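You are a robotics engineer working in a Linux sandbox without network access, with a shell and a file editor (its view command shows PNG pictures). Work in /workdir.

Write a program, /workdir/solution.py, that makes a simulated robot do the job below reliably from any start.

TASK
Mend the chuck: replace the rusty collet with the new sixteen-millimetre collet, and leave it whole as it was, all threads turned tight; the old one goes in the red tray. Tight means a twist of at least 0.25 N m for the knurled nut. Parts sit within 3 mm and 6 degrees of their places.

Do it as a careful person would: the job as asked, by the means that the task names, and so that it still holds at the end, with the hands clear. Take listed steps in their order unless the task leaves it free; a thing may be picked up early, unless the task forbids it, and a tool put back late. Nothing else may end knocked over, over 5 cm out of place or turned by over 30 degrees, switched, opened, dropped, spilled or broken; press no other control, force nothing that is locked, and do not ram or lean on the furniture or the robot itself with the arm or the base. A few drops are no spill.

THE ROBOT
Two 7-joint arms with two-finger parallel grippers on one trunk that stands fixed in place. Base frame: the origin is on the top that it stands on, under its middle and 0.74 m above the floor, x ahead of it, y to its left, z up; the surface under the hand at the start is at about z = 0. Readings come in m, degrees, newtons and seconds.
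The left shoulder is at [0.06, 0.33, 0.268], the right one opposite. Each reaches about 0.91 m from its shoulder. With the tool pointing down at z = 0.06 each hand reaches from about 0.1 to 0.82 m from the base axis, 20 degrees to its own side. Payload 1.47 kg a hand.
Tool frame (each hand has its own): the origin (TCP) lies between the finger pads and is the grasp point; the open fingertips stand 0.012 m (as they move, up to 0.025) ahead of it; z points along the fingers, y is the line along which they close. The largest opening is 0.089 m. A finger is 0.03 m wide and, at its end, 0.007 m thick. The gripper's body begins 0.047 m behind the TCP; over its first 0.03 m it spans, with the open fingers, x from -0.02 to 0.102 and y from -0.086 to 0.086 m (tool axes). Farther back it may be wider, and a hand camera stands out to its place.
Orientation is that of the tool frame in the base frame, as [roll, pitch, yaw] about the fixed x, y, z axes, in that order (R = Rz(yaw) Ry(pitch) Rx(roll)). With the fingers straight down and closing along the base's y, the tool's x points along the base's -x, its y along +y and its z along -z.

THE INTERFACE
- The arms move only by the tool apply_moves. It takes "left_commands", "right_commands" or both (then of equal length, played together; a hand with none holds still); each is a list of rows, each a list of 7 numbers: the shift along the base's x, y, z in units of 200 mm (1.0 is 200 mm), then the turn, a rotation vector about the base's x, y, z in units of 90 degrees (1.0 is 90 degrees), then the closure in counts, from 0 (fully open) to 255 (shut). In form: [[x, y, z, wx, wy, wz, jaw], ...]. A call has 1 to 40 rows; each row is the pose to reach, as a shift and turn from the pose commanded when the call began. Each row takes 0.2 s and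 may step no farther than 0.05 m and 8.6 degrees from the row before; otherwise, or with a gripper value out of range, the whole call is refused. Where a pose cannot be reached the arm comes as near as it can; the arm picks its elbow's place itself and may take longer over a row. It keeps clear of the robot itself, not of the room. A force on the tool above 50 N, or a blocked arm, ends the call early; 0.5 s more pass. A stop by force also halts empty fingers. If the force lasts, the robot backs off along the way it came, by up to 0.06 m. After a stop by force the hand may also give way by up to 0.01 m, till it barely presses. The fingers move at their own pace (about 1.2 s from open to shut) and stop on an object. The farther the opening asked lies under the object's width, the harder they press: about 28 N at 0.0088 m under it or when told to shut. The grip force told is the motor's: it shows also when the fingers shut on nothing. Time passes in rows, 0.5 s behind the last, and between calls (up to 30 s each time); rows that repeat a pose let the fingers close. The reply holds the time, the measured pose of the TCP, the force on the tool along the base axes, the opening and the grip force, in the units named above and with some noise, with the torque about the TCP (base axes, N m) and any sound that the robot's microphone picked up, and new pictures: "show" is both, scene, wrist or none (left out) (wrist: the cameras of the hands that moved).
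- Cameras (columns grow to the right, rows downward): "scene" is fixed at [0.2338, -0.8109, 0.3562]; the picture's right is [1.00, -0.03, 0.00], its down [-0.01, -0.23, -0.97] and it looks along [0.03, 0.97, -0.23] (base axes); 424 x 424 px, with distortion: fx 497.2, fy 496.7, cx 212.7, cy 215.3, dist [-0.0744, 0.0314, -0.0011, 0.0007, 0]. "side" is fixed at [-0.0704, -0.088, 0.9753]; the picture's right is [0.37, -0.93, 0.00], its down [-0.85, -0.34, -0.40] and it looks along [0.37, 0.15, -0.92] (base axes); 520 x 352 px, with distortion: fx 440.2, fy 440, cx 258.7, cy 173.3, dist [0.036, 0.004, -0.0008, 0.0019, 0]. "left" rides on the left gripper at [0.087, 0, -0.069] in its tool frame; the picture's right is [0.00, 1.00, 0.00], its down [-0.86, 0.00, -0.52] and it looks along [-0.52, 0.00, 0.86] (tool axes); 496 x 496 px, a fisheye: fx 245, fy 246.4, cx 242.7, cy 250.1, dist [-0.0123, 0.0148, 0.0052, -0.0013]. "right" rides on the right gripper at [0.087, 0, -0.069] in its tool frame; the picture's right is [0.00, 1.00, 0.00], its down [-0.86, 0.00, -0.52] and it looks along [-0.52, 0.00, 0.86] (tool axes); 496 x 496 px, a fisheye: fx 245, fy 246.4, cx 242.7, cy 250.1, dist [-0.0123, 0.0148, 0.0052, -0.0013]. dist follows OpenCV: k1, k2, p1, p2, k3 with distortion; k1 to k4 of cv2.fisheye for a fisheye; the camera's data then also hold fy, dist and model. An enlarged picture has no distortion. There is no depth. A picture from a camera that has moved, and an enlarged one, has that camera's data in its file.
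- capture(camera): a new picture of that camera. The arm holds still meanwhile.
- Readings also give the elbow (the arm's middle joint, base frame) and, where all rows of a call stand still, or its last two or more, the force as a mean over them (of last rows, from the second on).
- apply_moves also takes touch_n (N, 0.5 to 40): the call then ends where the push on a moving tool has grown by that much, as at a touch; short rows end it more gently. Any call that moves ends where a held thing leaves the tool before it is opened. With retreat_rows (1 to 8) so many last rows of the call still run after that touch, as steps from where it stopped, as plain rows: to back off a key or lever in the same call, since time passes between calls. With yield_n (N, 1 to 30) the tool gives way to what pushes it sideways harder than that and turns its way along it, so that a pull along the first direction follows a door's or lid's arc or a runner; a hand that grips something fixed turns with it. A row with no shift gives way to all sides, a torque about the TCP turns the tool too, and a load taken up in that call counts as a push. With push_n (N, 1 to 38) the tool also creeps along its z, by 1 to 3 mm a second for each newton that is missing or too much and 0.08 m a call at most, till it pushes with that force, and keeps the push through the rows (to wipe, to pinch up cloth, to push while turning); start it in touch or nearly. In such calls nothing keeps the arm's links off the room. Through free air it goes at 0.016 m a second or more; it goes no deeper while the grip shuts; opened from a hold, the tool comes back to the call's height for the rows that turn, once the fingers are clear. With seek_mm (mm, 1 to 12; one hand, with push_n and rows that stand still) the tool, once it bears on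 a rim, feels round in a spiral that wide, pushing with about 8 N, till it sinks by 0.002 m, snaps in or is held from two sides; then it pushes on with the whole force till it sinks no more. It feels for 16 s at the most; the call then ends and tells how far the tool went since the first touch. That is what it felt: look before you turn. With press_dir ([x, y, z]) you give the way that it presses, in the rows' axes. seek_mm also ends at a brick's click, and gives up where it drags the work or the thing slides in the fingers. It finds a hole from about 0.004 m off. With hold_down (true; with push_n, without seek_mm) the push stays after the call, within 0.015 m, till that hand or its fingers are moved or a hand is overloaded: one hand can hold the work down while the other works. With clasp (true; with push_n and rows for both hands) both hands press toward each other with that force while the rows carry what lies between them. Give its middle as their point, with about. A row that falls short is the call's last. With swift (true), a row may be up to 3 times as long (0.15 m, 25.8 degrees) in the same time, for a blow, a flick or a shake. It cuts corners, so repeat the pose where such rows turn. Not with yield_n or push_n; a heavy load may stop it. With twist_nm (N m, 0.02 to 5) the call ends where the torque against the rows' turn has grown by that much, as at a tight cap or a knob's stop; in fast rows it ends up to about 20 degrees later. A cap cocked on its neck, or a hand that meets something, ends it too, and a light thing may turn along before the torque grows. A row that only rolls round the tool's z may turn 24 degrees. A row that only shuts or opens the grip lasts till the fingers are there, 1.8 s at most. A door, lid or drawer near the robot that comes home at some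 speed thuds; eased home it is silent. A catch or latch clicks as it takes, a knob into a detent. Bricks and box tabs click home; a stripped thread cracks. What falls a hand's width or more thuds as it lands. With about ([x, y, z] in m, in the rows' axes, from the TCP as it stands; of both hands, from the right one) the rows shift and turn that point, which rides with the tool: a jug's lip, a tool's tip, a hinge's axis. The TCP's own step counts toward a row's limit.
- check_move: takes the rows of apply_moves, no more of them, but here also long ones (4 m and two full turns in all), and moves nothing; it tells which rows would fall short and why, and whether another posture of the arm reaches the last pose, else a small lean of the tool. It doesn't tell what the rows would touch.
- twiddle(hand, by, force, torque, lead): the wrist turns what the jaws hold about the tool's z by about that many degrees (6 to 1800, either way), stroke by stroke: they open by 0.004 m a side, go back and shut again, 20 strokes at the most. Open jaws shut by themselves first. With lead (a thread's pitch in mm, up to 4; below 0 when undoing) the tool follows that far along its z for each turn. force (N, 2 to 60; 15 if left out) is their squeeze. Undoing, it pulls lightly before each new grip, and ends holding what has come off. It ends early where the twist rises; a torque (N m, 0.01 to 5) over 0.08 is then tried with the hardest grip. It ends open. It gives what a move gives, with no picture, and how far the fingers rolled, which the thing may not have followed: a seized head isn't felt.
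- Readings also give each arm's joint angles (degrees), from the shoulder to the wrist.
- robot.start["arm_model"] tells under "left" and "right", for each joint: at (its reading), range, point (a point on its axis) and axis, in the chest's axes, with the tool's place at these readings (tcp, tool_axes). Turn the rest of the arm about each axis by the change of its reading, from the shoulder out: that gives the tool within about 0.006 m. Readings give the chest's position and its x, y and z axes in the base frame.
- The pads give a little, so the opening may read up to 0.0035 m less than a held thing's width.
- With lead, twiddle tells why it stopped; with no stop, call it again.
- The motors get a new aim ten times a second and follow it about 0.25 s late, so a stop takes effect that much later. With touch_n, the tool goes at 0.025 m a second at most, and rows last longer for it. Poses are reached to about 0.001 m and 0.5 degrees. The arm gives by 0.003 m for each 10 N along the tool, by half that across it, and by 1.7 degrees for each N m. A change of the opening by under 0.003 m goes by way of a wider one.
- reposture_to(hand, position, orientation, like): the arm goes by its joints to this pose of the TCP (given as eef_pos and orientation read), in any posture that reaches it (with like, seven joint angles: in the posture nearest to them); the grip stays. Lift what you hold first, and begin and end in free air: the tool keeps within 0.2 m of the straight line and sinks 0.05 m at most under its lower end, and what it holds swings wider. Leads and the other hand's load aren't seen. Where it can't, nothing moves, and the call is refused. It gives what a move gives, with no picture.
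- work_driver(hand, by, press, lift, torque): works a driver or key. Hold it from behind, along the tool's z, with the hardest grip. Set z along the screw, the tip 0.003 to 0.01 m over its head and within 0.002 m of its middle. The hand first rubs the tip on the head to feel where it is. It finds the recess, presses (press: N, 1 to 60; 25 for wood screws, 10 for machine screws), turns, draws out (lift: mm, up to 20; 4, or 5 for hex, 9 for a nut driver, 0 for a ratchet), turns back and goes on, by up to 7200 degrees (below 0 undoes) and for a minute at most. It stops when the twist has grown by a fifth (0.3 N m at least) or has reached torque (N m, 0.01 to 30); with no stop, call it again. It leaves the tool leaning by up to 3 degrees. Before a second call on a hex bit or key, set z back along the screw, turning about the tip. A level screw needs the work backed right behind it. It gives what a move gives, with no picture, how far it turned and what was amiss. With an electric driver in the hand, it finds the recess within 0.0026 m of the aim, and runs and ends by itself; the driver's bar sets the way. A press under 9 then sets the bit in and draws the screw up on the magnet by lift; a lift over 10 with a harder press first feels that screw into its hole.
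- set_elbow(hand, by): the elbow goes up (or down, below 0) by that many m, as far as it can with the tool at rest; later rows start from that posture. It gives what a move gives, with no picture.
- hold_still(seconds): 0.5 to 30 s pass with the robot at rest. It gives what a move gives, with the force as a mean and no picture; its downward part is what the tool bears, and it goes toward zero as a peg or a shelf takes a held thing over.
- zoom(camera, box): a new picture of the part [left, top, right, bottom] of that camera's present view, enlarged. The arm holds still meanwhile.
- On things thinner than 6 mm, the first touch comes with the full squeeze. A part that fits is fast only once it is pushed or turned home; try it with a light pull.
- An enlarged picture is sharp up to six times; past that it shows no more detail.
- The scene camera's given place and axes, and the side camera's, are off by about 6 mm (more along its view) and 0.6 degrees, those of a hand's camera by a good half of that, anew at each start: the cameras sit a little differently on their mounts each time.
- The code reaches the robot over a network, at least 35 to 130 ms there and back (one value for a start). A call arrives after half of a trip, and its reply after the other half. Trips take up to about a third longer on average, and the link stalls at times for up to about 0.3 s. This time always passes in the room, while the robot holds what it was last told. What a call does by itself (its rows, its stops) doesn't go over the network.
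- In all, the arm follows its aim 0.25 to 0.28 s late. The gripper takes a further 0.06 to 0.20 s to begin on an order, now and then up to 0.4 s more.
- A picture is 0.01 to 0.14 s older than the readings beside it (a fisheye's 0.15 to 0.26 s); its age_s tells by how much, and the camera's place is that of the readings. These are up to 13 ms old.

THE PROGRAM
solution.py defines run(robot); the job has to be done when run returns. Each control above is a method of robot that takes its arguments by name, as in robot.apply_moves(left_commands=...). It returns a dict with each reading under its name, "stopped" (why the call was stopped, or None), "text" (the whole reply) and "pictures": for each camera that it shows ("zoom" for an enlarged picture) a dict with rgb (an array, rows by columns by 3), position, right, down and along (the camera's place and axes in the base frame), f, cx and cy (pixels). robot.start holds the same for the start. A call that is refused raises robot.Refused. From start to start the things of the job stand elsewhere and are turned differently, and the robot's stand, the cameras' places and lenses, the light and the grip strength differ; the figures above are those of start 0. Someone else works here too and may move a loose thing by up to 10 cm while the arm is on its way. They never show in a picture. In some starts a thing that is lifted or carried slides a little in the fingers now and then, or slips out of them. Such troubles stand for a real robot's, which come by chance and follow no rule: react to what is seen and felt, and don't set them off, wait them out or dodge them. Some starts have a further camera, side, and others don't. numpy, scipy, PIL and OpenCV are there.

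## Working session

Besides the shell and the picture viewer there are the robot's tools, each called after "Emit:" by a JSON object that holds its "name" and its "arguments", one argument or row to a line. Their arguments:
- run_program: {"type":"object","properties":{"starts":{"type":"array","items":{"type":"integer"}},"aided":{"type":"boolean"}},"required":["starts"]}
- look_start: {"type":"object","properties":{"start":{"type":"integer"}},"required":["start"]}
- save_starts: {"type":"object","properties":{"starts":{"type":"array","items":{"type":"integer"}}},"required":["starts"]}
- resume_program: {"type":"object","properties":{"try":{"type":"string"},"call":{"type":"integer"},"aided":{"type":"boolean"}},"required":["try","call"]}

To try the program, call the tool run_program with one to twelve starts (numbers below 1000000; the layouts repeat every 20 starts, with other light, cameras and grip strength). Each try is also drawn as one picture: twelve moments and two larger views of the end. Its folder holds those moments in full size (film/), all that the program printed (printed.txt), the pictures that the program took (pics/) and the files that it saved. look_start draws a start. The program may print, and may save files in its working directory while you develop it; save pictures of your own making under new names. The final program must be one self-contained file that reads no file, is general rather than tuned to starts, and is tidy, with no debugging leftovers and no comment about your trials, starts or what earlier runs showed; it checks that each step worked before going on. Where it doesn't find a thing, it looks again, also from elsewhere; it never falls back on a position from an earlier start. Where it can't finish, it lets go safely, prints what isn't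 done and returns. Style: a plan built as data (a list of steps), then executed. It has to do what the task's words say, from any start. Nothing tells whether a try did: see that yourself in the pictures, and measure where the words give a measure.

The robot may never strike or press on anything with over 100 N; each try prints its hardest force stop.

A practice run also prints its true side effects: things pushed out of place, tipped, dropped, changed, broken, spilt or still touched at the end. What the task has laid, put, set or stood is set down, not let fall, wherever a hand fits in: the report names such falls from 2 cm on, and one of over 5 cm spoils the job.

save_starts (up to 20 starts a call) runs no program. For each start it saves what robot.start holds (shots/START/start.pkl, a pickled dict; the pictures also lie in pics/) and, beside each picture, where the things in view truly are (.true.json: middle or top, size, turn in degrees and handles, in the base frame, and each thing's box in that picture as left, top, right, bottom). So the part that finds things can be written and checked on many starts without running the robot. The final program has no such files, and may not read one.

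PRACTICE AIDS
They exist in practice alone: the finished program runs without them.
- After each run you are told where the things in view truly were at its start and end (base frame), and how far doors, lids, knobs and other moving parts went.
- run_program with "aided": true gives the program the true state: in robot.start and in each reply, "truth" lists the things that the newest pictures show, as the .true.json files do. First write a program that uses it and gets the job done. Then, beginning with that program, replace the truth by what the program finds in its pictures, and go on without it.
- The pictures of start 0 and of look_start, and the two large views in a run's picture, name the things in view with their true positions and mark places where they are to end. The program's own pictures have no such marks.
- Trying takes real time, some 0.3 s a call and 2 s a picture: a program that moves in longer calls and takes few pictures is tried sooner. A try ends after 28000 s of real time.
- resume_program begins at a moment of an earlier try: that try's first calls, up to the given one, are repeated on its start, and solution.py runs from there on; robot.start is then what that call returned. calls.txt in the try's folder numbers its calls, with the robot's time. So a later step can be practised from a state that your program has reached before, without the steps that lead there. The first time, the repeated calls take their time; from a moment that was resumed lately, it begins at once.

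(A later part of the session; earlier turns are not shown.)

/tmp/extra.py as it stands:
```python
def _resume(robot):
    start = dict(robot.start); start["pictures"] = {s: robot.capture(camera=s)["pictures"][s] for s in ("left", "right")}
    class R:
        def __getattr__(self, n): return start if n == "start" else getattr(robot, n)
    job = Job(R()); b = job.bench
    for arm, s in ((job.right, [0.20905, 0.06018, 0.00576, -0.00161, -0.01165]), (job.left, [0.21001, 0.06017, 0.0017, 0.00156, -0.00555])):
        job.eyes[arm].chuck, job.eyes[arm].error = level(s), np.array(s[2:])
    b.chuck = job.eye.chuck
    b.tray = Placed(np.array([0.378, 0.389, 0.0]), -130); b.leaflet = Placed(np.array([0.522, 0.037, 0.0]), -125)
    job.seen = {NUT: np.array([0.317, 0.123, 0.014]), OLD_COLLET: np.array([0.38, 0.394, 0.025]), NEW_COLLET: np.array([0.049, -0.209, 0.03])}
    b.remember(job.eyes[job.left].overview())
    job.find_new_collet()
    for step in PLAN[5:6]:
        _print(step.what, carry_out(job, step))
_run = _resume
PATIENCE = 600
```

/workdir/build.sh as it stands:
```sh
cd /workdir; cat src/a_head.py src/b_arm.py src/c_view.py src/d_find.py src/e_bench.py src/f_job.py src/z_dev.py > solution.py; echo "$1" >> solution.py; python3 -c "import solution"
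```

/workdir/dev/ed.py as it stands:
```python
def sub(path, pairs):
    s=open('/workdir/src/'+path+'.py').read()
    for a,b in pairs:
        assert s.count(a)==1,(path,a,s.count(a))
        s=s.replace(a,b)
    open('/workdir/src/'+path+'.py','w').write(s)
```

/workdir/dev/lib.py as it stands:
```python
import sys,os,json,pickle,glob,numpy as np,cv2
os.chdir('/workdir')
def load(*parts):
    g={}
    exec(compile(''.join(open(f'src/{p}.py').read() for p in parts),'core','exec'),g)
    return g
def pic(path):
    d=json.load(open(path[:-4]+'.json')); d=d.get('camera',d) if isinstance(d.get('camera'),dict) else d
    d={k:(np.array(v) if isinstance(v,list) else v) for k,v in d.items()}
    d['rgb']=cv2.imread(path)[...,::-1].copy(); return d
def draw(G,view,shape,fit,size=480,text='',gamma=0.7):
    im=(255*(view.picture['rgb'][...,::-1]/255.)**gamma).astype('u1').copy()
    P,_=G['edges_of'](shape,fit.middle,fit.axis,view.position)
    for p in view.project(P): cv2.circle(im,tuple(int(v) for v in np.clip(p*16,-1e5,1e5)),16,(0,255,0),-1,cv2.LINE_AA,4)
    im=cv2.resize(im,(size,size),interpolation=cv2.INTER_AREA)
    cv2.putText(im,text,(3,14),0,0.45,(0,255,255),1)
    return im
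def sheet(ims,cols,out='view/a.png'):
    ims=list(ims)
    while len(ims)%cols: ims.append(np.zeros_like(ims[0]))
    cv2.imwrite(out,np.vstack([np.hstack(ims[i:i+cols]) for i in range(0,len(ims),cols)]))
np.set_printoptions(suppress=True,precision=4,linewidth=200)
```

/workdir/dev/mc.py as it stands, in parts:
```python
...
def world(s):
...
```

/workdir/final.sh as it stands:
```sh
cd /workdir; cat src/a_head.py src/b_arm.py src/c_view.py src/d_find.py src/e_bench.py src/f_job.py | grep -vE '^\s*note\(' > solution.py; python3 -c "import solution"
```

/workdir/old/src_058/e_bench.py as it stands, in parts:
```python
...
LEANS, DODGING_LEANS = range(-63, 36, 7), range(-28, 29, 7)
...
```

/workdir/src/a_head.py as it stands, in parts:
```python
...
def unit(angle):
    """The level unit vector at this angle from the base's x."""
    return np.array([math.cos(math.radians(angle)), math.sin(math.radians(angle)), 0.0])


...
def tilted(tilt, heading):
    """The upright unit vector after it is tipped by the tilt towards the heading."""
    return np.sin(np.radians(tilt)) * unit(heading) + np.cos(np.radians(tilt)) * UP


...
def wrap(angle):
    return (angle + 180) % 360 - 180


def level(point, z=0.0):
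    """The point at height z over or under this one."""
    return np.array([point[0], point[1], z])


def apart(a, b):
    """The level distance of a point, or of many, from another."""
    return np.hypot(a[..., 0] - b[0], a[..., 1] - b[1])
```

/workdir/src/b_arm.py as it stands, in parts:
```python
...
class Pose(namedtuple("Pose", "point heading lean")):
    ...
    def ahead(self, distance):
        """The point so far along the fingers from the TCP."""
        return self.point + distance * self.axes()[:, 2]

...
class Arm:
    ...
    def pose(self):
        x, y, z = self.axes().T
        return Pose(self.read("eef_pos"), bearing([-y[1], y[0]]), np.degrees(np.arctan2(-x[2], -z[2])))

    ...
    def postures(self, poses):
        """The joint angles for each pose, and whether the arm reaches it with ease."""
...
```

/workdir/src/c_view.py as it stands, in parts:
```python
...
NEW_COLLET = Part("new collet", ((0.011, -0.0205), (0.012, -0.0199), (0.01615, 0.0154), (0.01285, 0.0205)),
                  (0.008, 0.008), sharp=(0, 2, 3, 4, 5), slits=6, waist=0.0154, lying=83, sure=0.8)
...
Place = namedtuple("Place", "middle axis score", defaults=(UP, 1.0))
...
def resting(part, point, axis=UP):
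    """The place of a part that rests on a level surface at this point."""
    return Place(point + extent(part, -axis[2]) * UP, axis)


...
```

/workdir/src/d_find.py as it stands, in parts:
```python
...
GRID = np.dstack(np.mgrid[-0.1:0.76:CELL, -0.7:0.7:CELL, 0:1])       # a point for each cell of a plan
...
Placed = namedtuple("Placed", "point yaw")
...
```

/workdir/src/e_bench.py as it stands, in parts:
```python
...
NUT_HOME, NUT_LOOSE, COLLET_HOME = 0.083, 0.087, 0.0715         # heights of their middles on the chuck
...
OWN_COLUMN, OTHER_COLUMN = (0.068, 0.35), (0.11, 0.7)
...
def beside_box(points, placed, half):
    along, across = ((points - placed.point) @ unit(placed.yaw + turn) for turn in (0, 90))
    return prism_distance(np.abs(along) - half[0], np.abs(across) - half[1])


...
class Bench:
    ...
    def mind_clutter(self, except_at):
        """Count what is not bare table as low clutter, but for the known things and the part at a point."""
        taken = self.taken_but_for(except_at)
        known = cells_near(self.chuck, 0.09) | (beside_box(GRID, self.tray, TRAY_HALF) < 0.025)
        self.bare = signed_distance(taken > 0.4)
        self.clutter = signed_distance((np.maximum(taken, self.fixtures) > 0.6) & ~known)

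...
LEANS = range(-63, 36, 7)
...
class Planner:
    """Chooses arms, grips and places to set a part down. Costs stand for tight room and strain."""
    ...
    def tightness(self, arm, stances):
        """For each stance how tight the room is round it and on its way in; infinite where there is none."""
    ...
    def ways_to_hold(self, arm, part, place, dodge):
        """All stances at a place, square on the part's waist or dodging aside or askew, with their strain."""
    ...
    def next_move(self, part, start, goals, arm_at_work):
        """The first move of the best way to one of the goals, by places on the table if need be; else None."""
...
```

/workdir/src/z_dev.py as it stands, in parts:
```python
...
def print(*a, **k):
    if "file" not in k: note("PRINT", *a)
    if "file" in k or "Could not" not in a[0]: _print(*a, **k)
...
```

```bash
cd /workdir && cat > dev/t62.py <<'EOF'
import sys; sys.path.insert(0,'/workdir/dev')
from mc import *
part=NEW_COLLET
for s in (8,19):
  arms,b,T=world(s); c=T['four-millimetre collet']; block=Placed(level(c['centre'])+0.054*unit(c['yaw']),c['yaw']); base=b.taken.copy()
  for r in (0.06,0.075,0.09):
    out=[]
    for ang in (45,69,95):
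      for h in (11,56,120,-100):
        p=arms[0].base+r*unit(ang); place=resting(part,p,tilted(83,h)); goal=Place(level(b.chuck,COLLET_HOME))
        b.taken=base.copy(); b.fixtures=base*(beside_box(GRID,block,(0.09,0.032))<0); b.mind_clutter(p)
        m=Planner(b).next_move(part,place,[goal],arms[0])
        out.append('X' if not m else f"{m.arm.side[0]}{wrap(m.grip.pose.heading):.0f}/{m.grip.pose.lean:.0f}={m.cost:.2f}")
      out.append('|')
    print(s,r,*out,flush=True)
EOF
timeout 560 python3 dev/t62.py
```

```text
8 0.06 X X X X | X X X X | X X X X |
8 0.075 r11/35=0.17 r56/35=0.18 r75/35=0.25 X | r34/35=0.20 r78/35=0.18 r98/35=0.19 X | X r78/35=0.18 r75/35=0.20 X |
8 0.09 r11/35=0.07 r56/35=0.07 r30/35=0.16 r12/35=0.19 | r101/35=0.17 r56/35=0.09 r98/35=0.19 r80/35=0.17 | r78/35=0.18 r56/35=0.09 r75/35=0.19 r80/35=0.17 |
19 0.06 X X X X | X X X X | X X X X |
19 0.075 r56/35=0.18 r56/35=0.14 r75/35=0.19 X | r56/35=0.18 r56/35=0.14 r98/35=0.17 X | X r78/35=0.16 r75/35=0.18 X |
19 0.09 r11/35=0.09 r56/35=0.05 r52/35=0.16 r80/35=0.16 | r101/35=0.15 r56/35=0.04 r98/35=0.16 r80/35=0.15 | r78/35=0.16 r56/35=0.05 r75/35=0.18 r80/35=0.15 |
```

```bash
cd /workdir && sed -e "s/^part=NEW_COLLET/part=NEW_COLLET; G['OWN_COLUMN']=(0.046,0.35)/" -e 's/for r in (0.06,0.075,0.09)/for r in (0.06,0.075)/' dev/t62.py > dev/t63.py; timeout 560 python3 dev/t63.py
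```

```text
8 0.06 X X X X | X X X X | X X X X |
8 0.075 r11/35=0.16 r56/35=0.18 r75/35=0.23 X | r34/35=0.18 r78/35=0.18 r98/35=0.19 X | X r78/35=0.17 r75/35=0.19 X |
19 0.06 X X X X | X X X X | X X X X |
19 0.075 r11/35=0.17 r56/35=0.14 r75/35=0.18 X | r34/35=0.16 r56/35=0.14 r98/35=0.17 X | X r78/35=0.16 r75/35=0.18 X |
```

```bash
cd /workdir && python3 - <<'EOF'
import sys; sys.path.insert(0,'dev')
from ed import sub
sub('e_bench',[('''LEANS = range(-63, 36, 7)''','''LEANS, DODGING_LEANS = range(-63, 36, 7), range(-42, 43, 7)'''),
('''product(LEANS, asides if dodge else [0.0]):''','''product(DODGING_LEANS, asides) if dodge else product(LEANS, [0.0]):'''),
('''OWN_COLUMN, OTHER_COLUMN = (0.068, 0.35), (0.11, 0.7)''','''OWN_COLUMN, OTHER_COLUMN, COLUMN_IN_VIEW = (0.05, 0.35), (0.11, 0.7), (0.068, 0.3)'''),
('''*((arm.base, *OWN_COLUMN) for arm in self.arms)]''','''*((arm.base, *COLUMN_IN_VIEW) for arm in self.arms)]''')])
EOF
sed -i 's/for s in (8,19)/for s in (8,)/' dev/t62.py; timeout 560 python3 dev/t62.py; sh build.sh "$(cat /tmp/extra.py)"
```

```text
8 0.06 X X X X | X X X X | X X X X |
8 0.075 r11/35=0.16 r56/35=0.18 r30/42=0.16 X | r78/42=0.18 r78/35=0.18 r98/35=0.19 X | r78/42=0.17 r78/35=0.17 r75/35=0.19 X |
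8 0.09 r11/35=0.06 r56/35=0.07 r30/35=0.16 r-10/42=0.17 | r11/35=0.16 r56/35=0.09 r30/42=0.17 r80/35=0.17 | r78/42=0.17 r56/35=0.07 r75/35=0.19 r80/35=0.16 |
```

Emit:
{"name": "resume_program", "arguments": {
  "try": "064_start148",
  "call": 156,
  "aided": true
}}

```text
start 148: the program ran to its end; ended at 678 s after 430 calls; force stops 0; side effects: none; picture: runs/065_start148/film.png
truly, at the start (base frame, m): sixteen-millimetre collet middle [0.049, -0.209, 0.021], turned 44.0 degrees; knurled nut middle [0.209, 0.06, 0.083], turned -135.0 degrees; rusty collet middle [0.209, 0.06, 0.072], turned -135.0 degrees; red tray top [0.378, 0.389, 0.004], turned -130.0 degrees; collet leaflet middle [0.522, 0.037, 0.133], turned -125.0 degrees; scrap tray middle [0.378, 0.389, 0.016], turned -130.0 degrees; four-millimetre collet middle [0.192, -0.065, 0.029], turned -110.0 degrees; ten-millimetre collet middle [0.173, -0.116, 0.029], turned -93.0 degrees; collet block middle [0.169, -0.114, 0.01], turned -110.0 degrees
truly, at the end (base frame, m): sixteen-millimetre collet middle [0.081, -0.275, 0.014], turned -71.0 degrees; knurled nut middle [0.341, 0.15, 0.014], turned 6.0 degrees; rusty collet middle [0.379, 0.396, 0.019], turned 145.0 degrees; red tray top [0.379, 0.389, 0.004], turned -130.0 degrees; four-millimetre collet middle [0.192, -0.065, 0.029], turned -110.0 degrees; ten-millimetre collet middle [0.173, -0.116, 0.029], turned -93.0 degrees; collet block middle [0.169, -0.114, 0.01], turned -110.0 degrees; collet leaflet middle [0.522, 0.037, 0.133], turned -125.0 degrees; scrap tray middle [0.379, 0.389, 0.016], turned -130.0 degrees
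seat the new collet in the chuck False
```

```bash
cd /workdir && grep -E "move|PRINT|gap|STOP|CRASH|TEXT" runs/065_start148/notes.txt | cut -c1-190 | head -30
```

```text
326.4 r PRINT Could not seat the new collet in the chuck: no hand gets at the new collet.
392.4 l PRINT Could not seat the new collet in the chuck: no hand gets at the new collet.
465.7 l move left [ 0.1488 -0.135   0.0309] h69 l28 [0.21   0.0602 0.0715] ax [0. 0. 1.] s 1.00 True
479.6 l PRINT Could not seat the new collet in the chuck: the new collet is no longer where it was.
550.3 l move left [ 0.1824 -0.0875  0.0315] h-119 l21 [0.21   0.0602 0.0715] ax [0. 0. 1.] s 1.00 True
563.6 l PRINT Could not seat the new collet in the chuck: the new collet is no longer where it was.
642.4 r move right [0.1733 0.0942 0.0357] h135 l0 [0.26   0.22   0.0205] ax [-0. -0. -1.] s 1.00 False
660.8 r move left [0.1825 0.112  0.0419] h-35 l14 [0.42   0.2    0.0143] ax [0.7  0.7  0.12] s 1.00 False
673.3 l PRINT Could not seat the new collet in the chuck: the new collet is no longer where it was.
```

```bash
cd /workdir && cat > dev/t64.py <<'EOF'
import sys; sys.path.insert(0,'/workdir/dev')
from mc import *
part=NEW_COLLET
arms,b,T=world(8); arm=arms[0]; p=np.array([0.081,-0.275,0]); b.mind_clutter(p); P=Planner(b)
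place=resting(part,p,tilted(83,56+180))
S=[s for s in P.ways_to_hold(arm,part,place,True) if s.pose.lean==42 and abs(wrap(s.pose.heading-67))<15]
t=P.tightness(arm,S); ang,ok=arm.postures([s.pose for s in S])
for s,a,o,x in zip(S,ang,ok,t): print(s.pose.point.round(4),round(s.pose.heading),a.round(),o,round(x,3),round(apart(s.pose.ahead(-0.1),arm.base),4))
print(pickle.load(open('shots/8/start.pkl','rb'))['arm_model']['right']['range'])
EOF
python3 dev/t64.py; grep "see new" runs/065_start148/notes.txt | head -3 | cut -c1-170; grep "see new" runs/064_start148/notes.txt | awk '$1>256' | head -4 | cut -c1-170
```

```text
[ 0.0838 -0.2709  0.0294] 56 [ 60. -12.   0. 174.   3.  60.   1.] True inf 0.1299
[ 0.0782 -0.2792  0.0294] 56 [ 60. -14.   0. 176.   3.  60.   1.] False inf 0.12
[ 0.0726 -0.2875  0.0294] 56 [ 60. -16.   0. 178.   3.  60.   2.] False inf 0.1101
[ 0.0919 -0.2589  0.0294] 56 [ 60.  -9.   0. 171.   3.  60.   1.] True 0.083 0.1443
[ 0.082  -0.2701  0.0294] 78 [ 76. -12.  -0. 174.  -2.  60.  -1.] True inf 0.1303
[ 0.08   -0.2799  0.0294] 78 [ 76. -14.  -0. 176.  -2.  60.  -1.] False inf 0.1204
[ 0.078  -0.2897  0.0294] 78 [ 75. -16.  -0. 177.  -2.  60.  -1.] False inf 0.1104
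[ 0.0845 -0.2578  0.0294] 78 [ 76.  -9.  -0. 171.  -2.  60.  -1.] True 0.034 0.1429
[[-175.0, 175.0], [-116.0, 118.0], [-175.0, 175.0], [-3.0, 181.0], [-175.0, 175.0], [-95.0, 178.0], [-175.0, 175.0]]
261.6 r see new collet [ 0.0731 -0.2409  0.0143] ax [ 0.24 -0.96  0.12] s 0.32 err [-7.9 34.1  0.3] tilt 82 [ 0.049 -0.209  0.018] 0.024
261.6 r see new collet [ 0.1375 -0.1586  0.0143] ax [-0.19 -0.97  0.12] s 0.41 err [ 56.5 116.4   0.3] tilt 82 [ 0.132 -0.17   0.018] 0.024
261.6 r see new collet [ 0.1898 -0.0638  0.0205] ax [0. 0. 1.] s 0.90 err [108.8 211.2   6.5] tilt 82 [ 0.18  -0.044  0.018] 0.024
261.3 r see new collet [ 0.082  -0.2747  0.0143] ax [0.98 0.17 0.12] s 0.93 err [1.  0.3 0.3] tilt 82 [ 0.0894 -0.2664  0.018 ] 0.024
268.9 r see new collet [ 0.0815 -0.2747  0.0143] ax [0.98 0.17 0.12] s 1.12 err [0.5 0.3 0.3] tilt 82 [ 0.082  -0.2747  0.0143] 0.018
278.5 r see new collet [ 0.0819 -0.2755  0.0143] ax [0.97 0.19 0.12] s 0.94 err [ 0.9 -0.5  0.3] tilt 82 [ 0.0815 -0.2747  0.018 ] 0.024
286.1 r see new collet [ 0.0818 -0.2752  0.0143] ax [0.97 0.19 0.12] s 1.11 err [ 0.8 -0.2  0.3] tilt 82 [ 0.0819 -0.2755  0.0143] 0.018
```

```bash
cd /workdir && python3 - <<'EOF'
import sys; sys.path.insert(0,'dev')
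from ed import sub
sub('e_bench',[('range(-42, 43, 7)','range(-35, 36, 7)'),
('''OWN_COLUMN, OTHER_COLUMN, COLUMN_IN_VIEW = (0.05, 0.35), (0.11, 0.7), (0.068, 0.3)''','''OWN_COLUMN, OTHER_COLUMN = (0.068, 0.35), (0.11, 0.7)'''),
('''*((arm.base, *COLUMN_IN_VIEW) for arm in self.arms)]''','''*((arm.base, *OWN_COLUMN) for arm in self.arms)]''')])
sub('f_job',[('''        """The place of a part: the first sure one, else the likeliest that a closer look has not ruled out."""''',
'''        """The place of a part: the first sure one, else the likeliest; a very clear fit outweighs all weak ones."""''')])
EOF
sh final.sh; grep -nE "note\(|truth" solution.py; awk 'length>120' solution.py; cp solution.py old/final_066.py; diff old/final_058.py solution.py | grep '^>' | cut -c1-130
```

```text
> OFF_COLUMN = 0.157               # the gripper's body comes no nearer to the axis of its own arm's column
>         roomy = [apart(pose.ahead(-0.1), self.base) > OFF_COLUMN for pose in poses]
>         return self.postures(poses)[1] & roomy
>     def way_up(self):
>         """Straight up; under the arm's own shoulder, outwards too."""
>         point = self.read("eef_pos")
>         return UP + 0.3 * (apart(point, self.base) < 0.13) * unit(self.outward(point))
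> 
>         """Go up to over everything on the table."""
>         rise, way = ABOVE_ALL - self.read("eef_pos")[2], self.way_up()
>             self.play([(z * way, np.zeros(3)) for z in np.linspace(0, rise, int(rise / 0.04) + 2)[1:]])
> LEANS, DODGING_LEANS = range(-63, 36, 7), range(-35, 36, 7)
> class Hold(namedtuple("Hold", "part offset slant opening")):
>     """How a part sits between the fingers (its middle and axis in the tool frame), and how far they open for it."""
>         opening = span(part, slant[1]) + SLACK
>         diagonal = span(part, 1) / np.hypot(span(part, 1), span(part))
>         slant = slant * ([0, 1, 0] if abs(slant[1]) > diagonal else [1, 0, 1])
>         return cls(part, np.array([0, 0, PAD]) - part.waist * slant * [1, 0, 1], slant, opening)
>         centres, radii = arm.balls(poses, [stance.hold.opening for stance in stances])
>         """All stances at a place, square on the part's waist or dodging aside or askew, with their strain."""
>         headings = outward + np.arange(-135, 136, 15)
>         if lies(place):
>             headings = bearing(axis) + np.arange(0, 360, 22.5 if dodge else 90)
>             if 0.45 < abs(axis @ across) < 0.95 and not dodge:
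>             skew = dodge * np.sin(2 * np.arcsin(np.clip(axis @ across, -1, 1))) ** 2
>             failed = [old.ahead(PAD) for old in self.failed if abs(wrap(2 * (old.heading - heading))) < 40]
>             asides = -ASIDE, 0.0, ASIDE, 1.6 * part.waist * axis @ unit(heading)
>                 yield Stance(strain + doubt + 0.04 * skew, pose, hold, place, floor)
>         """How much room a way lacks, to firm things and to others, and how many poses on it strain the arm."""
>         lacks = [max(0.003 - room.min(), 0) for room in self.bench.clearance(arm, centres, radii, spindle_top)]
>         return *lacks, np.count_nonzero(~arm.reaches(way))
>         """The place of a part: the first sure one, else the likeliest; a very clear fit outweighs all weak ones."""
>         def trust(fit):
>             return fit.score * 0.8 ** sum(apart(fit.middle, point) < 0.03 for point in self.misled[part])
> 
>         fits, best = [], None
>         for fit in self.sightings(part):
>             if fit and fit.score > 0.72 * part.sure:
>                 fits.append(fit)
>                 best = max([fit for fit in fits if fit.score > 1.3 * part.sure] or fits, key=trust)
>                 if trust(best) > part.sure:
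>                     break
>             self.hold = hold._replace(offset=axes.T @ (fit.middle - tcp), slant=axes.T @ fit.axis)
>         arm.opening = hold.opening
>         if self.arm.feel(height * self.arm.way_up(), 12):
>         arm, part, slant = self.arm, self.hold.part, self.hold.slant
>             if self.holds() and not arm.feel(PULL * arm.way_up(), 12):
>         arm.set_fingers(NUT_HOLD.opening)
```

Emit:
{"name": "run_program", "arguments": {
  "starts": [160,161,162,163,164,165,166,167,168,169,170,171]
}}

```text
start 160: the program ran to its end; ended at 344 s after 195 calls; force stops 0; side effects: none; picture: runs/066_start160/film.png
truly, at the start (base frame, m): sixteen-millimetre collet middle [0.418, -0.244, 0.021], turned -34.0 degrees; knurled nut middle [0.305, -0.11, 0.083], turned -90.0 degrees; rusty collet middle [0.305, -0.11, 0.072], turned -90.0 degrees; red tray top [0.184, 0.197, 0.004], turned -114.0 degrees; collet leaflet middle [0.536, 0.068, 0.133], turned -106.0 degrees; four-millimetre collet middle [0.29, -0.263, 0.029], turned -115.0 degrees; ten-millimetre collet middle [0.267, -0.312, 0.029], turned -98.0 degrees; collet block middle [0.263, -0.31, 0.01], turned -115.0 degrees; scrap tray middle [0.184, 0.197, 0.016], turned -114.0 degrees
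truly, at the end (base frame, m): sixteen-millimetre collet middle [0.305, -0.11, 0.072], turned -4.0 degrees; knurled nut middle [0.305, -0.11, 0.082], turned -75.0 degrees; rusty collet middle [0.185, 0.201, 0.025], turned -147.0 degrees; red tray top [0.184, 0.197, 0.004], turned -114.0 degrees; four-millimetre collet middle [0.29, -0.263, 0.029], turned -115.0 degrees; ten-millimetre collet middle [0.267, -0.312, 0.029], turned -98.0 degrees; collet leaflet middle [0.536, 0.068, 0.133], turned -106.0 degrees; collet block middle [0.263, -0.31, 0.01], turned -115.0 degrees
Could not put the nut on its thread: the nut is no longer where it was.
The nut is turned tight with 0.70 N m.
The chuck is mended.

start 161: the program ran to its end; ended at 315 s after 176 calls; force stops 0; side effects: none; picture: runs/066_start161/film.png
truly, at the start (base frame, m): sixteen-millimetre collet middle [0.202, -0.197, 0.021], turned 70.0 degrees; knurled nut middle [0.305, -0.16, 0.083], turned -90.0 degrees; rusty collet middle [0.305, -0.16, 0.072], turned -90.0 degrees; red tray top [0.357, 0.234, 0.004], turned -121.0 degrees; collet leaflet middle [0.527, -0.179, 0.133], turned -97.0 degrees; scrap tray middle [0.357, 0.234, 0.016], turned -121.0 degrees; four-millimetre collet middle [0.223, -0.298, 0.029], turned -106.0 degrees; ten-millimetre collet middle [0.208, -0.35, 0.029], turned -89.0 degrees; collet block middle [0.204, -0.349, 0.01], turned -106.0 degrees
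truly, at the end (base frame, m): sixteen-millimetre collet middle [0.305, -0.16, 0.072], turned 48.0 degrees; knurled nut middle [0.305, -0.16, 0.082], turned 29.0 degrees; rusty collet middle [0.35, 0.23, 0.025], turned -46.0 degrees; red tray top [0.357, 0.234, 0.004], turned -121.0 degrees; collet leaflet middle [0.527, -0.179, 0.133], turned -97.0 degrees; scrap tray middle [0.357, 0.234, 0.016], turned -121.0 degrees; four-millimetre collet middle [0.223, -0.298, 0.029], turned -106.0 degrees; ten-millimetre collet middle [0.208, -0.35, 0.029], turned -89.0 degrees
The nut is turned tight with 0.52 N m.
The chuck is mended.

start 162: the program ran to its end; ended at 355 s after 202 calls; force stops 0; side effects: none; picture: runs/066_start162/film.png
truly, at the start (base frame, m): sixteen-millimetre collet middle [0.372, -0.211, 0.021], turned -146.0 degrees; knurled nut middle [0.305, -0.11, 0.083], turned -90.0 degrees; rusty collet middle [0.305, -0.11, 0.072], turned -90.0 degrees; red tray top [0.305, 0.182, 0.004], turned -105.0 degrees; four-millimetre collet middle [0.271, -0.266, 0.029], turned -103.0 degrees; ten-millimetre collet middle [0.259, -0.319, 0.029], turned -86.0 degrees; scrap tray middle [0.305, 0.182, 0.016], turned -105.0 degrees; collet block middle [0.255, -0.318, 0.01], turned -103.0 degrees; collet leaflet middle [0.604, -0.133, 0.133], turned -104.0 degrees
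truly, at the end (base frame, m): sixteen-millimetre collet middle [0.305, -0.11, 0.072], turned -124.0 degrees; knurled nut middle [0.305, -0.11, 0.082], turned 88.0 degrees; rusty collet middle [0.303, 0.182, 0.018], turned -132.0 degrees; red tray top [0.305, 0.182, 0.004], turned -105.0 degrees; four-millimetre collet middle [0.271, -0.266, 0.029], turned -103.0 degrees; collet leaflet middle [0.604, -0.133, 0.133], turned -104.0 degrees; ten-millimetre collet middle [0.259, -0.319, 0.029], turned -86.0 degrees; scrap tray middle [0.305, 0.182, 0.016], turned -105.0 degrees; collet block middle [0.255, -0.318, 0.01], turned -103.0 degrees
Could not put the rusty collet in the red tray: the rusty collet does not come along: stopped in row 7 (right hand): the held thing left the tool; the commanded pose is now the measured one.
Could not put the rusty collet in the red tray: the right arm was stopped: stopped in row 15 (right hand): the held thing left the tool; the commanded pose is now the measured one.
The nut is turned tight with 0.55 N m.
The chuck is mended.

start 163: the program ran to its end; ended at 320 s after 186 calls; force stops 0; side effects: none; picture: runs/066_start163/film.png
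truly, at the start (base frame, m): sixteen-millimetre collet middle [0.37, -0.264, 0.021], turned 97.0 degrees; knurled nut middle [0.305, -0.11, 0.083], turned -90.0 degrees; rusty collet middle [0.305, -0.11, 0.072], turned -90.0 degrees; red tray top [0.291, 0.152, 0.004], turned -113.0 degrees; collet leaflet middle [0.583, 0.03, 0.133], turned -79.0 degrees; ten-millimetre collet middle [0.206, -0.293, 0.029], turned -55.0 degrees; collet block middle [0.202, -0.294, 0.01], turned -72.0 degrees; scrap tray middle [0.291, 0.152, 0.016], turned -113.0 degrees; four-millimetre collet middle [0.189, -0.242, 0.029], turned -72.0 degrees
truly, at the end (base frame, m): sixteen-millimetre collet middle [0.306, -0.11, 0.072], turned 127.0 degrees; knurled nut middle [0.305, -0.11, 0.082], turned 43.0 degrees; rusty collet middle [0.293, 0.157, 0.025], turned -69.0 degrees; red tray top [0.291, 0.152, 0.004], turned -113.0 degrees; four-millimetre collet middle [0.189, -0.242, 0.029], turned -72.0 degrees; ten-millimetre collet middle [0.206, -0.293, 0.029], turned -55.0 degrees; scrap tray middle [0.291, 0.152, 0.016], turned -113.0 degrees; collet leaflet middle [0.583, 0.03, 0.133], turned -79.0 degrees
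Could not unscrew the nut and set it aside: the right arm was stopped: stopped in row 21 (right hand): the held thing left the tool; the commanded pose is now the measured one.
The nut is turned tight with 0.55 N m.
The chuck is mended.

start 164: the program ran to its end; ended at 337 s after 201 calls; force stops 0; side effects: none; picture: runs/066_start164/film.png
truly, at the start (base frame, m): sixteen-millimetre collet middle [0.197, -0.4, 0.021], turned 55.0 degrees; knurled nut middle [0.305, -0.11, 0.083], turned -90.0 degrees; rusty collet middle [0.305, -0.11, 0.072], turned -90.0 degrees; red tray top [0.198, 0.15, 0.004], turned -104.0 degrees; collet leaflet middle [0.566, -0.047, 0.133], turned -91.0 degrees; four-millimetre collet middle [0.417, -0.218, 0.029], turned -90.0 degrees; ten-millimetre collet middle [0.417, -0.272, 0.029], turned -73.0 degrees; collet block middle [0.413, -0.272, 0.01], turned -90.0 degrees
truly, at the end (base frame, m): sixteen-millimetre collet middle [0.304, -0.11, 0.072], turned 125.0 degrees; knurled nut middle [0.305, -0.11, 0.082], turned -23.0 degrees; rusty collet middle [0.194, 0.15, 0.025], turned -61.0 degrees; red tray top [0.198, 0.15, 0.004], turned -104.0 degrees; four-millimetre collet middle [0.417, -0.218, 0.029], turned -90.0 degrees; ten-millimetre collet middle [0.417, -0.272, 0.029], turned -73.0 degrees; collet block middle [0.413, -0.272, 0.01], turned -90.0 degrees; collet leaflet middle [0.566, -0.047, 0.133], turned -91.0 degrees
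Could not unscrew the nut and set it aside: the right arm was stopped: stopped in row 20 (right hand): the held thing left the tool; the commanded pose is now the measured one.
Could not put the nut on its thread: the nut is no longer where it was.
The nut is turned tight with 0.35 N m.
The chuck is mended.

start 165: the program ran to its end; ended at 324 s after 193 calls; force stops 0; side effects: none; picture: runs/066_start165/film.png
truly, at the start (base frame, m): sixteen-millimetre collet middle [0.372, -0.219, 0.021], turned -20.0 degrees; knurled nut middle [0.305, -0.11, 0.083], turned -90.0 degrees; rusty collet middle [0.305, -0.11, 0.072], turned -90.0 degrees; red tray top [0.324, 0.296, 0.004], turned -84.0 degrees; collet leaflet middle [0.596, -0.022, 0.133], turned -84.0 degrees; scrap tray middle [0.324, 0.296, 0.016], turned -84.0 degrees; ten-millimetre collet middle [0.197, -0.257, 0.029], turned -63.0 degrees; four-millimetre collet middle [0.188, -0.204, 0.029], turned -80.0 degrees; collet block middle [0.193, -0.258, 0.01], turned -80.0 degrees
truly, at the end (base frame, m): sixteen-millimetre collet middle [0.305, -0.11, 0.072], turned -2.0 degrees; knurled nut middle [0.305, -0.11, 0.082], turned 26.0 degrees; rusty collet middle [0.326, 0.277, 0.025], turned -38.0 degrees; red tray top [0.324, 0.296, 0.004], turned -84.0 degrees; scrap tray middle [0.324, 0.296, 0.016], turned -84.0 degrees; ten-millimetre collet middle [0.197, -0.257, 0.029], turned -63.0 degrees; four-millimetre collet middle [0.188, -0.204, 0.029], turned -80.0 degrees; collet leaflet middle [0.596, -0.022, 0.133], turned -84.0 degrees; collet block middle [0.193, -0.258, 0.01], turned -80.0 degrees
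The nut is turned tight with 0.56 N m.
The chuck is mended.

start 166: the program ran to its end; ended at 396 s after 249 calls; force stops 0; side effects: none; picture: runs/066_start166/film.png
truly, at the start (base frame, m): sixteen-millimetre collet middle [0.161, -0.137, 0.021], turned -47.0 degrees; knurled nut middle [0.305, -0.11, 0.083], turned -90.0 degrees; rusty collet middle [0.305, -0.11, 0.072], turned -90.0 degrees; red tray top [0.199, 0.216, 0.004], turned -64.0 degrees; four-millimetre collet middle [0.366, -0.27, 0.029], turned -60.0 degrees; ten-millimetre collet middle [0.393, -0.317, 0.029], turned -43.0 degrees; collet block middle [0.389, -0.319, 0.01], turned -60.0 degrees; collet leaflet middle [0.534, 0.082, 0.133], turned -75.0 degrees; scrap tray middle [0.199, 0.216, 0.016], turned -64.0 degrees
truly, at the end (base frame, m): sixteen-millimetre collet middle [0.305, -0.11, 0.072], turned -26.0 degrees; knurled nut middle [0.305, -0.11, 0.082], turned 95.0 degrees; rusty collet middle [0.201, 0.215, 0.025], turned -133.0 degrees; red tray top [0.199, 0.216, 0.004], turned -64.0 degrees; four-millimetre collet middle [0.366, -0.27, 0.029], turned -60.0 degrees; ten-millimetre collet middle [0.393, -0.317, 0.029], turned -43.0 degrees; collet leaflet middle [0.534, 0.082, 0.133], turned -75.0 degrees; collet block middle [0.389, -0.319, 0.01], turned -60.0 degrees
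The nut is turned tight with 0.50 N m.
The chuck is mended.

start 167: the program ran to its end; ended at 643 s after 461 calls; force stops 0; side effects: none; picture: runs/066_start167/film.png
truly, at the start (base frame, m): sixteen-millimetre collet middle [0.26, -0.06, 0.021], turned 82.0 degrees; knurled nut middle [0.255, -0.16, 0.083], turned -90.0 degrees; rusty collet middle [0.255, -0.16, 0.072], turned -90.0 degrees; red tray top [0.222, 0.242, 0.004], turned -54.0 degrees; collet leaflet middle [0.518, -0.013, 0.133], turned -95.0 degrees; ten-millimetre collet middle [0.282, -0.352, 0.029], turned -86.0 degrees; four-millimetre collet middle [0.294, -0.299, 0.029], turned -103.0 degrees; collet block middle [0.278, -0.351, 0.01], turned -103.0 degrees; scrap tray middle [0.222, 0.242, 0.016], turned -54.0 degrees
truly, at the end (base frame, m): sixteen-millimetre collet middle [0.255, -0.16, 0.072], turned 45.0 degrees; knurled nut middle [0.255, -0.16, 0.082], turned 21.0 degrees; rusty collet middle [0.223, 0.243, 0.025], turned -136.0 degrees; red tray top [0.222, 0.242, 0.004], turned -54.0 degrees; four-millimetre collet middle [0.294, -0.299, 0.029], turned -103.0 degrees; collet leaflet middle [0.518, -0.013, 0.133], turned -95.0 degrees; ten-millimetre collet middle [0.282, -0.352, 0.029], turned -86.0 degrees; scrap tray middle [0.222, 0.242, 0.016], turned -54.0 degrees; collet block middle [0.278, -0.351, 0.01], turned -103.0 degrees
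Could not seat the new collet in the chuck: the left arm was stopped: stopped in row 10 (left hand): the held thing left the tool; the commanded pose is now the measured one.
Could not seat the new collet in the chuck: the new collet is no longer where it was.
Could not seat the new collet in the chuck: the left arm was stopped: stopped in row 11 (left hand): the arm was blocked (forearm on something outside); the commanded pose is now the measured one.
Could not seat the new collet in the chuck: the new collet is no longer where it was.
The nut is turned tight with 0.76 N m.
The chuck is mended.

start 168: the program ran to its end; ended at 1953 s after 1700 calls; force stops 0; side effects: none; picture: runs/066_start168/film.png
truly, at the start (base frame, m): sixteen-millimetre collet middle [0.049, -0.209, 0.021], turned 44.0 degrees; knurled nut middle [0.209, 0.06, 0.083], turned -135.0 degrees; rusty collet middle [0.209, 0.06, 0.072], turned -135.0 degrees; red tray top [0.378, 0.389, 0.004], turned -130.0 degrees; collet leaflet middle [0.522, 0.037, 0.133], turned -125.0 degrees; scrap tray middle [0.378, 0.389, 0.016], turned -130.0 degrees; four-millimetre collet middle [0.192, -0.065, 0.029], turned -110.0 degrees
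truly, at the end (base frame, m): sixteen-millimetre collet middle [-0.057, -0.094, 0.015], turned 170.0 degrees; knurled nut middle [0.311, 0.127, 0.014], turned 25.0 degrees; rusty collet middle [0.379, 0.392, 0.025], turned -63.0 degrees; red tray top [0.379, 0.389, 0.004], turned -130.0 degrees; four-millimetre collet middle [0.192, -0.065, 0.029], turned -110.0 degrees; ten-millimetre collet middle [0.173, -0.116, 0.029], turned -93.0 degrees; collet block middle [0.169, -0.114, 0.01], turned -110.0 degrees; collet leaflet middle [0.522, 0.037, 0.133], turned -125.0 degrees
Could not unscrew the nut and set it aside: the right arm was stopped: stopped in row 21 (right hand): the held thing left the tool; the commanded pose is now the measured one.
Could not seat the new collet in the chuck: the right arm was stopped: stopped in row 16 (right hand): the held thing left the tool; the commanded pose is now the measured one.
Could not seat the new collet in the chuck: the new collet is no longer where it was.
Could not seat the new collet in the chuck: the new collet is no longer where it was.
Could not seat the new collet in the chuck: the new collet is no longer where it was.
Could not seat the new collet in the chuck: the new collet is no longer where it was.
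Could not seat the new collet in the chuck: the new collet is no longer where it was.
Could not seat the new collet in the chuck: the new collet is no longer where it was.
Could not seat the new collet in the chuck: the new collet is no longer where it was.
Could not seat the new collet in the chuck: the new collet is no longer where it was.
Could not seat the new collet in the chuck: the new collet is no longer where it was.
Could not seat the new collet in the chuck: the new collet is no longer where it was.
Could not seat the new collet in the chuck: the new collet is no longer where it was.
Could not seat the new collet in the chuck: the new collet is no longer where it was.
Could not seat the new collet in the chuck: no hand gets at the new collet.
Could not seat the new collet in the chuck: the new collet is no longer where it was.
Could not seat the new collet in the chuck: the new collet is no longer where it was.
Could not seat the new collet in the chuck: the new collet is no longer where it was.
Could not seat the new collet in the chuck: the new collet is no longer where it was.
Could not seat the new collet in the chuck: the new collet is no longer where it was.
Could not seat the new collet in the chuck: the new collet is no longer where it was.
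Not done: seat the new collet in the chuck; put the nut on its thread; turn the nut tight; take the hands clear.

start 169: the program ran to its end; ended at 311 s after 178 calls; force stops 0; side effects: none; picture: runs/066_start169/film.png
truly, at the start (base frame, m): sixteen-millimetre collet middle [0.242, -0.295, 0.021], turned -84.0 degrees; knurled nut middle [0.255, -0.01, 0.083], turned -90.0 degrees; rusty collet middle [0.255, -0.01, 0.072], turned -90.0 degrees; red tray top [0.356, 0.336, 0.004], turned -58.0 degrees; ten-millimetre collet middle [0.347, -0.187, 0.029], turned -99.0 degrees; four-millimetre collet middle [0.371, -0.139, 0.029], turned -116.0 degrees; collet block middle [0.344, -0.186, 0.01], turned -116.0 degrees; collet leaflet middle [0.555, -0.034, 0.133], turned -85.0 degrees; scrap tray middle [0.356, 0.336, 0.016], turned -58.0 degrees
truly, at the end (base frame, m): sixteen-millimetre collet middle [0.255, -0.01, 0.072], turned -37.0 degrees; knurled nut middle [0.255, -0.01, 0.082], turned 26.0 degrees; rusty collet middle [0.357, 0.339, 0.025], turned -28.0 degrees; red tray top [0.356, 0.336, 0.004], turned -58.0 degrees; four-millimetre collet middle [0.371, -0.139, 0.029], turned -116.0 degrees; ten-millimetre collet middle [0.347, -0.187, 0.029], turned -99.0 degrees; collet block middle [0.344, -0.186, 0.01], turned -116.0 degrees; collet leaflet middle [0.555, -0.034, 0.133], turned -85.0 degrees; scrap tray middle [0.356, 0.336, 0.016], turned -58.0 degrees
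The nut is turned tight with 0.35 N m.
The chuck is mended.

start 170: the program ran to its end; ended at 320 s after 184 calls; force stops 0; side effects: none; picture: runs/066_start170/film.png
truly, at the start (base frame, m): sixteen-millimetre collet middle [0.39, -0.062, 0.021], turned -61.0 degrees; knurled nut middle [0.305, -0.01, 0.083], turned -90.0 degrees; rusty collet middle [0.305, -0.01, 0.072], turned -90.0 degrees; red tray top [0.226, 0.406, 0.004], turned -125.0 degrees; four-millimetre collet middle [0.332, -0.136, 0.029], turned -104.0 degrees; ten-millimetre collet middle [0.319, -0.189, 0.029], turned -87.0 degrees; collet leaflet middle [0.547, 0.087, 0.133], turned -89.0 degrees; collet block middle [0.315, -0.188, 0.01], turned -104.0 degrees; scrap tray middle [0.226, 0.406, 0.016], turned -125.0 degrees
truly, at the end (base frame, m): sixteen-millimetre collet middle [0.306, -0.01, 0.072], turned 40.0 degrees; knurled nut middle [0.305, -0.01, 0.082], turned 22.0 degrees; rusty collet middle [0.233, 0.409, 0.025], turned -12.0 degrees; red tray top [0.226, 0.406, 0.004], turned -125.0 degrees; four-millimetre collet middle [0.332, -0.136, 0.029], turned -104.0 degrees; ten-millimetre collet middle [0.319, -0.189, 0.029], turned -87.0 degrees; collet block middle [0.315, -0.188, 0.01], turned -104.0 degrees; collet leaflet middle [0.547, 0.087, 0.133], turned -89.0 degrees
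The nut is turned tight with 0.53 N m.
The chuck is mended.

start 171: the program ran to its end; ended at 346 s after 198 calls; force stops 0; side effects: none; picture: runs/066_start171/film.png
truly, at the start (base frame, m): sixteen-millimetre collet middle [0.173, -0.483, 0.021], turned -90.0 degrees; knurled nut middle [0.205, -0.16, 0.083], turned -90.0 degrees; rusty collet middle [0.205, -0.16, 0.072], turned -90.0 degrees; red tray top [0.175, 0.23, 0.004], turned -93.0 degrees; collet leaflet middle [0.471, -0.189, 0.133], turned -85.0 degrees; four-millimetre collet middle [0.301, -0.29, 0.029], turned -106.0 degrees
truly, at the end (base frame, m): sixteen-millimetre collet middle [0.204, -0.16, 0.072], turned 28.0 degrees; knurled nut middle [0.205, -0.16, 0.082], turned 71.0 degrees; rusty collet middle [0.173, 0.233, 0.025], turned -56.0 degrees; red tray top [0.175, 0.23, 0.004], turned -93.0 degrees; collet leaflet middle [0.471, -0.189, 0.133], turned -85.0 degrees; four-millimetre collet middle [0.301, -0.29, 0.029], turned -106.0 degrees; ten-millimetre collet middle [0.286, -0.342, 0.029], turned -89.0 degrees
The nut is turned tight with 0.47 N m.
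The chuck is mended.
```

```bash
cd /workdir && cmp solution.py old/final_066.py && echo same && wc -l solution.py && ls runs | tail -15
```

```text
same
1553 solution.py
064_start153
064_start159
065_start148
066_start160
066_start161
066_start162
066_start163
066_start164
066_start165
066_start166
066_start167
066_start168
066_start169
066_start170
066_start171
```

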